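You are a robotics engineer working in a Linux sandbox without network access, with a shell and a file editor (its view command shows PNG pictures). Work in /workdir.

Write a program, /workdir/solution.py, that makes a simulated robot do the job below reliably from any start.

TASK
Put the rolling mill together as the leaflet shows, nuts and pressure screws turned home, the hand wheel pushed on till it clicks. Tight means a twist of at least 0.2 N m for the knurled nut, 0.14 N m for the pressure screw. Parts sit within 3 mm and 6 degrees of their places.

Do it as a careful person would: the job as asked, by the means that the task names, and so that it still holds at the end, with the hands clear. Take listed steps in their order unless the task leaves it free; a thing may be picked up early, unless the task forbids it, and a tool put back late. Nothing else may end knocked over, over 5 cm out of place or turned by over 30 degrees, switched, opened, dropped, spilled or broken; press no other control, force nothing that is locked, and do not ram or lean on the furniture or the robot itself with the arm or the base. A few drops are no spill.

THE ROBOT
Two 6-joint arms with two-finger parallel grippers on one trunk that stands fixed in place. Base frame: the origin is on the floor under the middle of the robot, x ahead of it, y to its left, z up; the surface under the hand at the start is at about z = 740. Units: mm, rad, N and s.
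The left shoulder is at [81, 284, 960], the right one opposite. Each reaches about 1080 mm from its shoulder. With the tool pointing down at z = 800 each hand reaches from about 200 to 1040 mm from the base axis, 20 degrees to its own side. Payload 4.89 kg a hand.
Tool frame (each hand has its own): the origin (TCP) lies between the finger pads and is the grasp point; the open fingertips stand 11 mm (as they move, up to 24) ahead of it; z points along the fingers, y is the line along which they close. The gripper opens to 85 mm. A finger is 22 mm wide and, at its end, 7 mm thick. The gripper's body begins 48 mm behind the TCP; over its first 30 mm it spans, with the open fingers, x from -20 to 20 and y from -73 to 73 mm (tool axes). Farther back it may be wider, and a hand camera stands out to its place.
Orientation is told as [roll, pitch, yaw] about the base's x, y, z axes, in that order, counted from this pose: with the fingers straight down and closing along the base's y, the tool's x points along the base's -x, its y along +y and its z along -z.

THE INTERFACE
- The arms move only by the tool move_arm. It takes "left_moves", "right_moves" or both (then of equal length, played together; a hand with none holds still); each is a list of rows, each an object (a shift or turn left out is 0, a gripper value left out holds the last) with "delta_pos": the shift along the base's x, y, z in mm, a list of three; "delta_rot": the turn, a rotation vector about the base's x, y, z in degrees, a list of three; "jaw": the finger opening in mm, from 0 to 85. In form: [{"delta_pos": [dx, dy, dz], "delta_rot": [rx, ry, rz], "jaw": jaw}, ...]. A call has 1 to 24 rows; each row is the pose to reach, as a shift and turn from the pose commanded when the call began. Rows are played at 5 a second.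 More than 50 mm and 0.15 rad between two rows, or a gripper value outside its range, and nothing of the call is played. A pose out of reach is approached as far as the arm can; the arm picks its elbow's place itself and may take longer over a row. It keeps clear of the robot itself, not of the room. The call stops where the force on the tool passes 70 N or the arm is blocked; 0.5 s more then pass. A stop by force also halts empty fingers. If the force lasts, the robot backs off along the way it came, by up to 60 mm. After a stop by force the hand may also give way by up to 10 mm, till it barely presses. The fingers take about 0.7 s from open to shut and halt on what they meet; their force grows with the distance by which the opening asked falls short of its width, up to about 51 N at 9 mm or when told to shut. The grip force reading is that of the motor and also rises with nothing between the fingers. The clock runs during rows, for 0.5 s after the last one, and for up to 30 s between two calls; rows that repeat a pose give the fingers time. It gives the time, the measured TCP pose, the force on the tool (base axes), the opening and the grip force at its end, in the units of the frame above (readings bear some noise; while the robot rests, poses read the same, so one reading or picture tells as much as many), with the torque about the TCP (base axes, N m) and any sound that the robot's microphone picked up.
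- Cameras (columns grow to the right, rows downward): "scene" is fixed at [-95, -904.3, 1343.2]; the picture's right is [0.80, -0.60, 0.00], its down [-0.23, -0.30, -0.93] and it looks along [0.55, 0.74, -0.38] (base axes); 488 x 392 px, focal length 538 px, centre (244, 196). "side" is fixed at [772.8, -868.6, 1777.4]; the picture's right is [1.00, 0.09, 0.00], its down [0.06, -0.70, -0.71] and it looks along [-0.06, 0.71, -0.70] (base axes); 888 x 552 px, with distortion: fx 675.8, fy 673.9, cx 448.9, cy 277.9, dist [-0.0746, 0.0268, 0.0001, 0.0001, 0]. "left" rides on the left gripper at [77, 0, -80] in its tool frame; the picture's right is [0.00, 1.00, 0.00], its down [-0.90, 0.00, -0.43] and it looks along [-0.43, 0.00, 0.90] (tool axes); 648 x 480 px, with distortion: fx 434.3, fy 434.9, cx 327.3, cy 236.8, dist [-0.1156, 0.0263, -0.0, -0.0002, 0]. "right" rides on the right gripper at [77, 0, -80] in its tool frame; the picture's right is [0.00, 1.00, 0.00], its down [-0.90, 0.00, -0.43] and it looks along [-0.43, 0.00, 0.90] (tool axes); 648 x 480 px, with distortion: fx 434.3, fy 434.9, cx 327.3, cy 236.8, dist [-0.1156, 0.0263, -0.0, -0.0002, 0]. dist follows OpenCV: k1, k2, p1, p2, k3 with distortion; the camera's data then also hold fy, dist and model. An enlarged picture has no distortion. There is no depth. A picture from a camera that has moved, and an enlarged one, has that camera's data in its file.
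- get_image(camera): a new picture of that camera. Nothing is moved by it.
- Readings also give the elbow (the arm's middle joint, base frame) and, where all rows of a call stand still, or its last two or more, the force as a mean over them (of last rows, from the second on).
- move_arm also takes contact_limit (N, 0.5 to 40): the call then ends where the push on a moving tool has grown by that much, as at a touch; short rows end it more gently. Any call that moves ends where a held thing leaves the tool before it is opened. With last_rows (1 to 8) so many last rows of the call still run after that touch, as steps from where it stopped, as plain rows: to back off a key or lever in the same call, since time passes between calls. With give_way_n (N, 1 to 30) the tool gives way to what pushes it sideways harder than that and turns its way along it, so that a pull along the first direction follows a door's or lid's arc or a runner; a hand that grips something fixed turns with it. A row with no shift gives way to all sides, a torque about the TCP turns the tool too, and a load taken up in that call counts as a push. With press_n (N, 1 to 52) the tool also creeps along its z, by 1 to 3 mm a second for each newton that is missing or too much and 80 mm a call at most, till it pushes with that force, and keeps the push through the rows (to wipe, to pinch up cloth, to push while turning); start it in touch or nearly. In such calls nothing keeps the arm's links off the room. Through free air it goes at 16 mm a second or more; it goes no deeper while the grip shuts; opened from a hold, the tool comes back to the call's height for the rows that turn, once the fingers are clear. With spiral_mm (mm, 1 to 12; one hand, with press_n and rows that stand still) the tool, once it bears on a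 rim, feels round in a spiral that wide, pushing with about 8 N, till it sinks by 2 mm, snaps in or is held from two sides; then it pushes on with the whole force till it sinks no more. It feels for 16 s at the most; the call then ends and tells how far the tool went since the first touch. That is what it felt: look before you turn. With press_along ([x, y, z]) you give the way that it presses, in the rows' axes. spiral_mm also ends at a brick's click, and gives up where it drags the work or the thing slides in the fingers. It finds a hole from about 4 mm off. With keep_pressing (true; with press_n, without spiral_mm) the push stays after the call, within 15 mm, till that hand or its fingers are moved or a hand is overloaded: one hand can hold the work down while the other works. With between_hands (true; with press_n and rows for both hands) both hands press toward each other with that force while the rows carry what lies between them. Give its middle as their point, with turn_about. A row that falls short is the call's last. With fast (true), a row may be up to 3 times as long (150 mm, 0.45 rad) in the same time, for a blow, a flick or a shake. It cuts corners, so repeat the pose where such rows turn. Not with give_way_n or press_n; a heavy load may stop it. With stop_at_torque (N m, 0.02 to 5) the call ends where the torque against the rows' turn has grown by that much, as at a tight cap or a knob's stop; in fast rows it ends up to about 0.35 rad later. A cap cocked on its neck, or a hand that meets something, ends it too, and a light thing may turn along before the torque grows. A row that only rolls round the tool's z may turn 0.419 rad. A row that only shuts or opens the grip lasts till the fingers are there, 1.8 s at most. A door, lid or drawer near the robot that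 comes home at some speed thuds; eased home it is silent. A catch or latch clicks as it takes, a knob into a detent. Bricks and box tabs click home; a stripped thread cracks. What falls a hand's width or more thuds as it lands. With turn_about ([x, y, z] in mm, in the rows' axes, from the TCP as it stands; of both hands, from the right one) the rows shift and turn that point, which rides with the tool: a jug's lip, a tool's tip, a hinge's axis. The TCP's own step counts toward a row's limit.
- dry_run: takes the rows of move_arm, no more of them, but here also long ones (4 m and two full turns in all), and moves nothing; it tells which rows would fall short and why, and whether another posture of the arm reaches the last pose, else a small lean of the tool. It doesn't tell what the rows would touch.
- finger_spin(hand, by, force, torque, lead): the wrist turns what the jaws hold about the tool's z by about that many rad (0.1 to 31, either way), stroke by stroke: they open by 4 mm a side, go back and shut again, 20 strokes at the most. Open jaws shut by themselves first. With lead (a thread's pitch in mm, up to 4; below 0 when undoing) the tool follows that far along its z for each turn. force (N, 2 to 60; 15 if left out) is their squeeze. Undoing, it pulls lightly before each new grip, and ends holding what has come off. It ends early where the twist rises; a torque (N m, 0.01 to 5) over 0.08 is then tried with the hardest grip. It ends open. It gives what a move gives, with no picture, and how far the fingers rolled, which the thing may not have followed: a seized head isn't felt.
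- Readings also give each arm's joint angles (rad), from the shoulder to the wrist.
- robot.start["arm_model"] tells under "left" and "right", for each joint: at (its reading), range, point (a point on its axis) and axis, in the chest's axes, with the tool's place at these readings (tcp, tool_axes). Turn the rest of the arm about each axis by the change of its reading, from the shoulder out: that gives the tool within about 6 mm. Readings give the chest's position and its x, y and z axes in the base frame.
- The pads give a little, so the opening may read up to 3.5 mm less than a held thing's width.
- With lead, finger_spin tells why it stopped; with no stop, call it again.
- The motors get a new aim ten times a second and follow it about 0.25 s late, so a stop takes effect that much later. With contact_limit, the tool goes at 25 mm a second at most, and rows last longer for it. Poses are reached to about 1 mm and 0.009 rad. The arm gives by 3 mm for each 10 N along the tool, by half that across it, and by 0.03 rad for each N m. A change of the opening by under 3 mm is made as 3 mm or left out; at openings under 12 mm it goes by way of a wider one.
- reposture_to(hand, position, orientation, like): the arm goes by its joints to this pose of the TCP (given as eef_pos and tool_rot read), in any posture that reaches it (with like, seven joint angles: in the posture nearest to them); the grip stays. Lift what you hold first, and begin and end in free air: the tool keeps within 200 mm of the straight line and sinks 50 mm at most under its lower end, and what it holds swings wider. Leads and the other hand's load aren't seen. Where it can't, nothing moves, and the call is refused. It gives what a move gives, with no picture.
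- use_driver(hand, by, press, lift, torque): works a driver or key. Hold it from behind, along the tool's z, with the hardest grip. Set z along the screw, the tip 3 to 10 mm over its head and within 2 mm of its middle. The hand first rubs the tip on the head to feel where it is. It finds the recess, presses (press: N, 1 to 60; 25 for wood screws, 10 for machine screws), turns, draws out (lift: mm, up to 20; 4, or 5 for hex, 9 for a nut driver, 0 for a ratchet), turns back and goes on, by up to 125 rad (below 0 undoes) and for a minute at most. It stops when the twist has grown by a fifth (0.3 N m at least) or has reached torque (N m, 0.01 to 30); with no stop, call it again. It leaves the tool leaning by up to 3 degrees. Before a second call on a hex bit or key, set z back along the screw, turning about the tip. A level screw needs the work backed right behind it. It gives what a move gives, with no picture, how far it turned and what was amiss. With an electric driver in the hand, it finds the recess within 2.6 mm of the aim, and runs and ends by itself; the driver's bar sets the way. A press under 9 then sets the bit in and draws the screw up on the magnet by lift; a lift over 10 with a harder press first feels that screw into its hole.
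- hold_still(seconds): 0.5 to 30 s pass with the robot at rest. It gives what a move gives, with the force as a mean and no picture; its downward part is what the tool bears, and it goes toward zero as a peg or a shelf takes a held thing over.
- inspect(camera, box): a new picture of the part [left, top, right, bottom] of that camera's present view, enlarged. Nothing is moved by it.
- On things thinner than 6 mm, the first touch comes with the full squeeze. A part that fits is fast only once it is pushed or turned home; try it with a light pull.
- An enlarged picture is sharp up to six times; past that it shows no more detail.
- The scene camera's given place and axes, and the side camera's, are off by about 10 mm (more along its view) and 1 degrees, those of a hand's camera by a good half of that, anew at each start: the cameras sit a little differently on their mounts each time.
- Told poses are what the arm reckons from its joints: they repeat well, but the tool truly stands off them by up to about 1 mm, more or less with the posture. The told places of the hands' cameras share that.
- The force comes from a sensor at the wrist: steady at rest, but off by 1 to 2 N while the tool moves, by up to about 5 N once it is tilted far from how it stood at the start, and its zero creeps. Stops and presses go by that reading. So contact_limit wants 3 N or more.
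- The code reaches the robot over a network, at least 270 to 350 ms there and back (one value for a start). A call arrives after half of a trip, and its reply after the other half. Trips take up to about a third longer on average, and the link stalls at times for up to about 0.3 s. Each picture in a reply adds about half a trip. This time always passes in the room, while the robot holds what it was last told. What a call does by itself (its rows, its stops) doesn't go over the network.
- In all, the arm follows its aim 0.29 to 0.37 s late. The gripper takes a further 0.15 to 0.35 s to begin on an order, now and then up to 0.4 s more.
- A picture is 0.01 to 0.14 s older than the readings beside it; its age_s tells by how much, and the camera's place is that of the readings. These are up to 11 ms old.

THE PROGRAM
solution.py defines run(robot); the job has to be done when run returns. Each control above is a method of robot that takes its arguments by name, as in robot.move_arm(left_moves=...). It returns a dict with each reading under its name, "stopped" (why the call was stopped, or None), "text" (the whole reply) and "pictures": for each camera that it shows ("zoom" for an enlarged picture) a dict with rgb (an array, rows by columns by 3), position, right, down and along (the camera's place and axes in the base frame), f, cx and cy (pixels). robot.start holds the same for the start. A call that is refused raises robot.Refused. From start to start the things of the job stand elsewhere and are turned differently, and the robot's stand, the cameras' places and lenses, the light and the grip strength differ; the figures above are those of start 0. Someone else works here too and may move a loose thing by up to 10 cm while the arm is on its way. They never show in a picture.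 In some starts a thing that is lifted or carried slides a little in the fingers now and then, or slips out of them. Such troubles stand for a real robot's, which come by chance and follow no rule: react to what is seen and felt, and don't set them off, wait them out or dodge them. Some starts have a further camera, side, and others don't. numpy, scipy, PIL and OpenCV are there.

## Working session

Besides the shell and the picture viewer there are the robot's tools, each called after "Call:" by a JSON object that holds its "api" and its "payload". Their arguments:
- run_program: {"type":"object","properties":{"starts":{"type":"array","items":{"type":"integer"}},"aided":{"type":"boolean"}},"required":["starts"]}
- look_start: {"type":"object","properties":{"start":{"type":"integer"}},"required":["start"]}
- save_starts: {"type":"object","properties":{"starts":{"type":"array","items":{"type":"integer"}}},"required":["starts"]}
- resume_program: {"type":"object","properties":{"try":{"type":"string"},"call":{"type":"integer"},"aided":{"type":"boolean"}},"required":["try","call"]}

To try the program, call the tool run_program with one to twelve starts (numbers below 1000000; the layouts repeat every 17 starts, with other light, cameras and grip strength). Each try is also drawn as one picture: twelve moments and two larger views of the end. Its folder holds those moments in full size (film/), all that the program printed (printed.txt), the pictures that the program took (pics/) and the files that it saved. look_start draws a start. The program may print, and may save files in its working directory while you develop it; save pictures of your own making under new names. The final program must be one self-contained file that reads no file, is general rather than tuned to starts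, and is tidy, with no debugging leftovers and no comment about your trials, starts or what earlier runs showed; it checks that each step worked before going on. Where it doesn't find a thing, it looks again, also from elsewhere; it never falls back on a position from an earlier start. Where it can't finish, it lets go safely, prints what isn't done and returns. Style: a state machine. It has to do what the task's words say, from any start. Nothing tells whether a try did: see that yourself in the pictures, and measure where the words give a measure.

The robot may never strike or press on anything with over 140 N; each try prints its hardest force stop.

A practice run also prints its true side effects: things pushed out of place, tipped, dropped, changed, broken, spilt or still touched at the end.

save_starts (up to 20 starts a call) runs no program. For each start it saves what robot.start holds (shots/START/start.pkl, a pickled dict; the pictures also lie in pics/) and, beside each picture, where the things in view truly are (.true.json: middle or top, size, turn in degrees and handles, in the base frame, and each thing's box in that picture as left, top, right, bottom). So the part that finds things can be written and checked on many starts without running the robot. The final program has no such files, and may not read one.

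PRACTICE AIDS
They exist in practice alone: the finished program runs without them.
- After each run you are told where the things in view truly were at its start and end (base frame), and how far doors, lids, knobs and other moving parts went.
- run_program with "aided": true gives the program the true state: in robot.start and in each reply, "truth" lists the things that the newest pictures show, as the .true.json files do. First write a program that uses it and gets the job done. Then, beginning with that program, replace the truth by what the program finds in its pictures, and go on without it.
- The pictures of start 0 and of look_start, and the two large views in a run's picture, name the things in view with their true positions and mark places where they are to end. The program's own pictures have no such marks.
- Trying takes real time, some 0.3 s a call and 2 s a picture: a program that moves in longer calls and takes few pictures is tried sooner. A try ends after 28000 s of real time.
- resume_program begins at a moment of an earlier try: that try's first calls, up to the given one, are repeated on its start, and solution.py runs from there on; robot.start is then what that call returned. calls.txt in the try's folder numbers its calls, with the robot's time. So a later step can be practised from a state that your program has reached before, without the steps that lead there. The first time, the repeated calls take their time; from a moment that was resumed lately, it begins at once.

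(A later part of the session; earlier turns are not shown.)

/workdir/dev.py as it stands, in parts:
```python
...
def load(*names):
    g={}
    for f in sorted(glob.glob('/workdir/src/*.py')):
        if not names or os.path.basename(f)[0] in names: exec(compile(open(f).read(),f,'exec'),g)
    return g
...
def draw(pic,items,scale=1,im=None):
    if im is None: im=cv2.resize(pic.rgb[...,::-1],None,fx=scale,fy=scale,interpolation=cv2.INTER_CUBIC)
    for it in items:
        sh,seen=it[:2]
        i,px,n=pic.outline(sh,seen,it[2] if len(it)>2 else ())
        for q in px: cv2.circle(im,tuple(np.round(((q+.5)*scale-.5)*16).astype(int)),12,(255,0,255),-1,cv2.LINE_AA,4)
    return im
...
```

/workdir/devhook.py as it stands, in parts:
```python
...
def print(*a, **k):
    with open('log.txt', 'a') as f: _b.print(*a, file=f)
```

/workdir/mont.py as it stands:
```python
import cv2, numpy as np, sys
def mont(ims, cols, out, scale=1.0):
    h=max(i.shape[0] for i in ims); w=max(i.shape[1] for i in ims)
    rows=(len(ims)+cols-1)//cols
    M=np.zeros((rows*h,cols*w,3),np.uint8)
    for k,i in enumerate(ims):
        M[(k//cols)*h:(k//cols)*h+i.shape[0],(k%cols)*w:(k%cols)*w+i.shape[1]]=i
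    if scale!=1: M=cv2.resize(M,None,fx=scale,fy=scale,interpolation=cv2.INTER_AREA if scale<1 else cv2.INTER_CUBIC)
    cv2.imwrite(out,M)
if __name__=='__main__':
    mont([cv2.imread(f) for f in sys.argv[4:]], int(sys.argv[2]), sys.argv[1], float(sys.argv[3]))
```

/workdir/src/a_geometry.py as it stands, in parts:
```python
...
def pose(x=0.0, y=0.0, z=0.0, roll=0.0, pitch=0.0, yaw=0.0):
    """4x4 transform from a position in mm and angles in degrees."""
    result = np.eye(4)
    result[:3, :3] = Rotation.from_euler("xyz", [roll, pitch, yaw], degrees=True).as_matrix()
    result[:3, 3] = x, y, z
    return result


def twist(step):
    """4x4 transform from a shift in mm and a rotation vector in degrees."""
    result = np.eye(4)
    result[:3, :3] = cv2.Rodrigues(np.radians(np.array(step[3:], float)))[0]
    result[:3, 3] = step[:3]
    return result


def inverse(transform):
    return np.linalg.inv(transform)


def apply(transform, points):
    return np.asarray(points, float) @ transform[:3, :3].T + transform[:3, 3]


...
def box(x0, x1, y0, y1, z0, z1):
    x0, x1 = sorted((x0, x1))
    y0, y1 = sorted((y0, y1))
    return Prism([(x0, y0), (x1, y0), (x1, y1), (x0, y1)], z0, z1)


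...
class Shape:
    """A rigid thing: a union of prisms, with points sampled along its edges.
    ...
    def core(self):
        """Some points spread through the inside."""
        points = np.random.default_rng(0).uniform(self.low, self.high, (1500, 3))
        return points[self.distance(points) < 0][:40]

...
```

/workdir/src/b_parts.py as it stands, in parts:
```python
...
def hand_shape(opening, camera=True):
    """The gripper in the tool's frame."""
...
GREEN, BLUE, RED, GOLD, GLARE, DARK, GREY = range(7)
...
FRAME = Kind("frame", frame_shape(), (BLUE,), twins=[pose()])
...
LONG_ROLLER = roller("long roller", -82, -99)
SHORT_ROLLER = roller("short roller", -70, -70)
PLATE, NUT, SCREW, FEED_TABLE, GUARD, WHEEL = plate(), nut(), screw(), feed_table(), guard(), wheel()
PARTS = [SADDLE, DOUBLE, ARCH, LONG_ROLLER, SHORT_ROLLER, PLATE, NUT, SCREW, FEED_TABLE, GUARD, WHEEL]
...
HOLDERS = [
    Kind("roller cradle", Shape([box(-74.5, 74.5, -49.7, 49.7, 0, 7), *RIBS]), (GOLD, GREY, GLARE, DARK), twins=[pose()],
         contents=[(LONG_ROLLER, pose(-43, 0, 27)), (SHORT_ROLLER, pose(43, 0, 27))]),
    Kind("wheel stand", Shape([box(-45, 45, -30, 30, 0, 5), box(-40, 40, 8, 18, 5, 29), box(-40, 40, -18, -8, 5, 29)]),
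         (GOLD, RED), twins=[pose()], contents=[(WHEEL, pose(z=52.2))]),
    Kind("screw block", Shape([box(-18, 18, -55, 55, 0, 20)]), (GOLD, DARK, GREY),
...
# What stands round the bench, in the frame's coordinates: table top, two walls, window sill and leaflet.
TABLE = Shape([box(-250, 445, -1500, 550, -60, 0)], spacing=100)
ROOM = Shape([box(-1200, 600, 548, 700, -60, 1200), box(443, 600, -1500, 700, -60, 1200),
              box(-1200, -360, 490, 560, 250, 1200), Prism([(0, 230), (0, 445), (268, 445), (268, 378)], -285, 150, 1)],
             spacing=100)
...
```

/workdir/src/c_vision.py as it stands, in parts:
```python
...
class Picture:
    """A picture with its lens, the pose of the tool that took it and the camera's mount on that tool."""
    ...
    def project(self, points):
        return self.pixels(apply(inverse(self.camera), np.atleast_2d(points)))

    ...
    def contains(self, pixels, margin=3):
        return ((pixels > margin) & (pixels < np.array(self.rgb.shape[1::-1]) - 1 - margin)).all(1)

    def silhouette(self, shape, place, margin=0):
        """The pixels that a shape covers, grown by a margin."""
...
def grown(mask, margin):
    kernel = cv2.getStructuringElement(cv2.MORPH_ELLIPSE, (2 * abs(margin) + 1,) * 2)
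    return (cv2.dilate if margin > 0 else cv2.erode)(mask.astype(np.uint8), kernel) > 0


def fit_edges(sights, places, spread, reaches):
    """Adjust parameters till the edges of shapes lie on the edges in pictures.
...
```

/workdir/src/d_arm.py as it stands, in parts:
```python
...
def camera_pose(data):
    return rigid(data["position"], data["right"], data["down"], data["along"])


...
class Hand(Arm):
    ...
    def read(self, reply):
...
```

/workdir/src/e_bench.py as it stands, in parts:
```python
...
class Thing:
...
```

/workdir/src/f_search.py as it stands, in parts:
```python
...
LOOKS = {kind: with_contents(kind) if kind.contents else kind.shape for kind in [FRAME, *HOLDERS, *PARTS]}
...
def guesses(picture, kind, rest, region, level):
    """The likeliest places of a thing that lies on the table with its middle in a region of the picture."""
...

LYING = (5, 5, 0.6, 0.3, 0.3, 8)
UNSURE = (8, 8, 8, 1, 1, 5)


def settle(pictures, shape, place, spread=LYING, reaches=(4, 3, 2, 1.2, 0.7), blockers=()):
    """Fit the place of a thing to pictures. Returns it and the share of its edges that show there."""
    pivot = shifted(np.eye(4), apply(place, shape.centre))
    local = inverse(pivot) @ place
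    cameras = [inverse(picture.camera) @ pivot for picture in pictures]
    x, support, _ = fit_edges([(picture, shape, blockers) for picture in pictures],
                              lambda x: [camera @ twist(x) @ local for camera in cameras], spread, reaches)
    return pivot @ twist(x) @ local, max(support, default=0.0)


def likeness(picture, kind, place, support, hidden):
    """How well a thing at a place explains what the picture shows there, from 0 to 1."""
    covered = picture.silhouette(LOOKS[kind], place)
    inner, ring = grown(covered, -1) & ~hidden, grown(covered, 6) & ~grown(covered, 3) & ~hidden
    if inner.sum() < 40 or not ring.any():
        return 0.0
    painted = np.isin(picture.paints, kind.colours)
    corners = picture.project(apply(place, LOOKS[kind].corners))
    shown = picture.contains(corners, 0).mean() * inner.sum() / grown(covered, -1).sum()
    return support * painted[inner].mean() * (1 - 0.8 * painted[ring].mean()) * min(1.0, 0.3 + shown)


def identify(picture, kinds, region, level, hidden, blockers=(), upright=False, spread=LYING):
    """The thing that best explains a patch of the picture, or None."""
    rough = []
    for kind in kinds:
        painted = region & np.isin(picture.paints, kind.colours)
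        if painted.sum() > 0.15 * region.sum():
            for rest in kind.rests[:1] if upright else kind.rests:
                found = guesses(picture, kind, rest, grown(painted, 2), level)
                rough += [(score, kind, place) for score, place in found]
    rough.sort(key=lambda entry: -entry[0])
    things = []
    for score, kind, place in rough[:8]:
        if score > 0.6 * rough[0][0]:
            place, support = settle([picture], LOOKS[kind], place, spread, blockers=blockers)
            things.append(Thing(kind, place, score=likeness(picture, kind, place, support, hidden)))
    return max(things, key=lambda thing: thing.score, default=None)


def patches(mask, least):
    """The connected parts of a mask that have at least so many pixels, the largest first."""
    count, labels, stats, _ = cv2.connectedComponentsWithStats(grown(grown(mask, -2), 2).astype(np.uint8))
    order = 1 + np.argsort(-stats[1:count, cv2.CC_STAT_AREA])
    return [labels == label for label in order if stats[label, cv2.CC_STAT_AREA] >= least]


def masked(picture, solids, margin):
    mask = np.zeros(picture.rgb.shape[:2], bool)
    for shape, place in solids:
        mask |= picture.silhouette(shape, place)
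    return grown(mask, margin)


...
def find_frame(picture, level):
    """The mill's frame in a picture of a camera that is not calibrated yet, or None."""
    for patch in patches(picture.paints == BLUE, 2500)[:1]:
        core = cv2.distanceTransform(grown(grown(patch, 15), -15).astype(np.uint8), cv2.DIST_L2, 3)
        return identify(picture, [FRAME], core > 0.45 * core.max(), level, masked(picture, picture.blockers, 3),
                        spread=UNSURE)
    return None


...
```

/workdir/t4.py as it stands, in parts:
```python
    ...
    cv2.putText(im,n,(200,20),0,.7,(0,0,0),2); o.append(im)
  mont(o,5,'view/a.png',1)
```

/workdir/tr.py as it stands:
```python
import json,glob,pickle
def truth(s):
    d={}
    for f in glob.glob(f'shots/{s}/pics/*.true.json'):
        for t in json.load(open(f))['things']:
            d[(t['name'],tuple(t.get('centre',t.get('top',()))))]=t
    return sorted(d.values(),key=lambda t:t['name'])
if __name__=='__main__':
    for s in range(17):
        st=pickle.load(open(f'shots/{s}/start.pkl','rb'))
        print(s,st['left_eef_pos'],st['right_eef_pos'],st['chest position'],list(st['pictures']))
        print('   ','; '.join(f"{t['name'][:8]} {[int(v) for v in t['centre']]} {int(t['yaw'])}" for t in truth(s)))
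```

```bash
cd /workdir && python3 - <<'E'
s=open('src/b_parts.py').read()
s=s.replace("box(-1200, -360, 490, 560, 250, 1200)","box(-1200, -360, 490, 560, 250, 305)")
s=s.replace('''TABLE = Shape(''','''GREEN_TOP = Shape([box(x, x + 110, y, y + 112, -1, 0) for x in range(-228, 430, 110) for y in range(-596, 524, 112)],
                  spacing=500)
TABLE = Shape(''')
open('src/b_parts.py','w').write(s)
s=open('src/f_search.py').read()
a=s.index('LYING = '); b=s.index('def patches')
s=s[:a]+'''LYING = (5, 5, 0.6, 0.3, 0.3, 8)
UNSURE = (8, 8, 8, 1, 1, 5)


def settle(picture, shape, place, spread=LYING, reaches=(4, 3, 2, 1.2, 0.7), blockers=(), axes=np.eye(4)):
    """Fit the place of a thing to a picture. Returns it and the share of its edges that show there."""
    pivot = axes.copy()
    pivot[:3, 3] = apply(place, shape.centre)
    camera, local = inverse(picture.camera) @ pivot, inverse(pivot) @ place
    x, support, _ = fit_edges([(picture, shape, blockers)], lambda x: [camera @ twist(x) @ local], spread, reaches)
    return pivot @ twist(x) @ local, support[0]


class Sighting:
    """Judges guesses at what a picture shows, given the things that are already accounted for in it."""

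    def __init__(self, picture, level, known=(), backdrop=None):
        self.picture, self.level, self.known = picture, level, list(known)
        self.taken = masked(picture, [*picture.blockers, *known], 3)
        self.backdrop = np.zeros_like(self.taken) if backdrop is None else backdrop

    def account_for(self, shape, place):
        self.known.append((shape, place))
        self.taken |= self.picture.silhouette(shape, place, 3)

    def judge(self, kind, place, spread=LYING):
        """The thing fitted near a place, with a score from 0 to 1 for how well it explains the picture there."""
        picture, shape = self.picture, LOOKS[kind]
        place, support = settle(picture, shape, place, spread, blockers=self.known)
        covered = picture.silhouette(shape, place)
        whole = grown(covered, -1)
        inner = whole & ~self.taken
        ring = grown(covered, 6) & ~grown(covered, 3)
        if inner.sum() < 40:
            return Thing(kind, place, score=0.0)
        painted = np.isin(picture.paints, kind.colours)
        spill = (painted & ~self.taken & ~self.backdrop)[ring].mean()
        shown = picture.contains(picture.project(apply(place, shape.corners)), 0).mean() * inner.sum() / whole.sum()
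        return Thing(kind, place, score=support * painted[inner].mean() * (1 - 0.8 * spill) * min(1.0, 0.25 + shown))

    def identify(self, kinds, patch, upright=False, spread=LYING):
        """The thing that best explains a patch of the picture, or None."""
        rough = []
        for kind in kinds:
            painted = patch & np.isin(self.picture.paints, kind.colours)
            if painted.sum() > 0.15 * patch.sum():
                for rest in kind.rests[:1] if upright else kind.rests:
                    found = guesses(self.picture, kind, rest, grown(painted, 2), self.level)
                    rough += [(score, kind, place) for score, place in found]
        rough.sort(key=lambda entry: -entry[0])
        things = [self.judge(kind, place, spread) for score, kind, place in rough[:8] if score > 0.6 * rough[0][0]]
        return max(things, key=lambda thing: thing.score, default=None)


'''+s[b:]
s=s.replace('''identify(picture, [FRAME], core > 0.45 * core.max(), level, masked(picture, picture.blockers, 3),
                        spread=UNSURE)''','''Sighting(picture, level).identify([FRAME], core > 0.45 * core.max(), spread=UNSURE)''')
s=s.replace('settle([picture], ','settle(picture, ')
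open('src/f_search.py','w').write(s)
s=open('dev.py').read()
s+='''
def PP(f):
    d=pickle.load(open(f,'rb')); d['rgb']=cv2.imdecode(d['rgb'],1)
    tool=camera_pose(d)@inverse(d['told']); p=Picture(d,tool,d['mount'],[(hand_shape(round(max(d['opening'],0)),False),tool)]); p.side=d['side']; p.opening=d['opening']
    return p
from tr import truth
KINDS={k.name:k for k in PARTS}
def truepose(t):
    k=KINDS[t['name']]; yaw=t['yaw']+(90 if 'roller' not in t['name'] else 0)
    if 'short' in t['name']: yaw=0
    return k,pose(*t['centre'],yaw=yaw)@pose(*-k.shape.centre)
def trueframe(s):
    lr=[t for t in truth(s%17) if t['name']=='long roller'][0]['centre']; return pose(round((lr[0]-7)/50)*50,round((lr[1]+290)/50)*50,740)
'''
open('dev.py','w').write(s)
E
cat > t6.py <<'E'
from dev import *
import time
o=[]
for run,s,ns in (('009',0,(7,8,9,10,15,16,17,18)),('010',5,(7,8,9,10,15,16,17,18)))[int(sys.argv[1]):][:1]:
  F=trueframe(s); T=[truepose(t) for t in truth(s)]
  for n in ns:
    p=PP(f'runs/{run}_start{s}/p{n:03d}.pkl'); t0=time.time()
    top=p.silhouette(GREEN_TOP,F)&~p.silhouette(Shape([ROOM.prisms[3]]),F,4)
    S=Sighting(p,740,[(FRAME.shape,F)],~top)
    im=p.rgb[...,::-1].copy()
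    queue=patches((p.paints!=GREEN)&top&~S.taken,250)
    while queue:
        patch=queue.pop(0)
        th=S.identify(HOLDERS+[k for k in PARTS if k not in (LONG_ROLLER,SHORT_ROLLER,WHEEL,SCREW)],patch,True)
        y,x=np.argwhere(patch).mean(0).astype(int)
        cv2.drawContours(im,cv2.findContours(patch.astype(np.uint8),1,1)[0],-1,(0,255,255),1)
        if th is None: continue
        d=min([(np.linalg.norm(apply(P_,k.shape.centre)-th.centre),k.name) for k,P_ in T])
        print(n,th.kind.name,round(th.score,2),patch.sum(),'|',round(d[0],1),d[1])
        cv2.putText(im,f'{th.kind.name[:6]} {th.score:.2f}',(x-40,y-25),0,.6,(255,255,255),2)
        if th.score>.25:
            draw(p,[(LOOKS[th.kind],inverse(p.camera)@th.place)],im=im)
            S.account_for(LOOKS[th.kind],th.place); queue+=patches(patch&~S.taken,250)
    print('time',time.time()-t0); o.append(im)
mont(o,3,'view/a.png',1)
E
export OMP_NUM_THREADS=1 OPENBLAS_NUM_THREADS=1; python3 t6.py 0
```

```text
7 roller cradle 0.58 19293 | 48.8 short roller
7 wheel stand 0.58 10545 | 159.0 long roller
7 knurled nut 0.83 1042 | 0.9 knurled nut
7 knurled nut 0.88 1016 | 122.1 feed table
time 13.339920043945312
8 roller cradle 0.57 39314 | 48.7 short roller
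8 knurled nut 0.75 648 | 2.8 knurled nut
time 5.977584362030029
9 knurled nut 0.21 19664 | 56.3 long roller
9 arch bearing 0.87 4831 | 1.2 arch bearing
9 arch bearing 0.72 3540 | 1.5 arch bearing
9 saddle bearing 0.2 2281 | 97.5 arch bearing
9 knurled nut 0.83 1034 | 1.5 knurled nut
time 15.069205045700073
10 screw block 0.29 6140 | 31.1 long roller
10 feed table 0.67 5645 | 1.5 feed table
10 feed table 0.66 5395 | 1.1 feed table
10 saddle bearing 0.8 2922 | 1.8 saddle bearing
10 knurled nut 0.84 1383 | 0.5 knurled nut
10 knurled nut 0.87 1010 | 122.8 feed table
10 screw block 0.09 835 | 67.5 short roller
10 knurled nut 0.4 416 | 2.3 knurled nut
10 saddle bearing 0.29 377 | 94.6 double bearing
10 arch bearing 0.21 1019 | 30.0 long roller
time 22.613693475723267
15 feed table 0.64 6143 | 0.6 feed table
15 screw block 0.59 5070 | 99.1 double bearing
15 bridge plate 0.9 4240 | 1.1 bridge plate
15 double bearing 0.72 3184 | 1.2 double bearing
15 saddle bearing 0.64 3130 | 0.6 saddle bearing
15 saddle bearing 0.7 3021 | 0.7 saddle bearing
15 arch bearing 0.78 2223 | 0.4 arch bearing
15 feed table 0.35 1371 | 0.6 feed table
15 knurled nut 0.92 951 | 1.0 knurled nut
15 saddle bearing 0.47 887 | 6.9 arch bearing
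15 double bearing 0.35 805 | 39.7 gear guard
15 bridge plate 0.05 442 | 42.7 bridge plate
time 27.461848258972168
16 screw block 0.74 9047 | 99.9 double bearing
16 gear guard 0.85 7693 | 1.4 gear guard
16 arch bearing 0.89 6561 | 0.6 arch bearing
16 bridge plate 0.68 5314 | 1.0 bridge plate
16 double bearing 0.82 3247 | 1.1 double bearing
16 arch bearing 0.77 3019 | 0.9 arch bearing
16 knurled nut 0.92 917 | 1.0 knurled nut
16 knurled nut 0.15 665 | 248.5 double bearing
16 feed table 0.13 1327 | 19.9 arch bearing
16 feed table 0.02 635 | 17.3 arch bearing
16 feed table 0.06 254 | 28.5 arch bearing
time 24.00166392326355
17 screw block 0.59 10151 | 99.4 double bearing
17 gear guard 0.93 7993 | 1.7 gear guard
17 bridge plate 0.86 5867 | 1.2 bridge plate
17 double bearing 0.76 4461 | 1.4 double bearing
17 knurled nut 0.13 1046 | 248.5 double bearing
time 13.395439147949219
18 bridge plate 0.81 5313 | 1.4 bridge plate
18 double bearing 0.63 4491 | 1.6 double bearing
18 double bearing 0.26 4379 | 40.1 gear guard
18 bridge plate 0.84 4103 | 1.6 bridge plate
18 knurled nut 0.77 2109 | 1.3 knurled nut
18 knurled nut 0.24 1523 | 102.6 double bearing
18 knurled nut 0.17 1410 | 16.7 saddle bearing
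18 arch bearing 0.3 625 | 76.2 gear guard
18 knurled nut 0.19 422 | 54.6 gear guard
18 feed table 0.01 268 | 21.1 knurled nut
time 21.304708242416382
```

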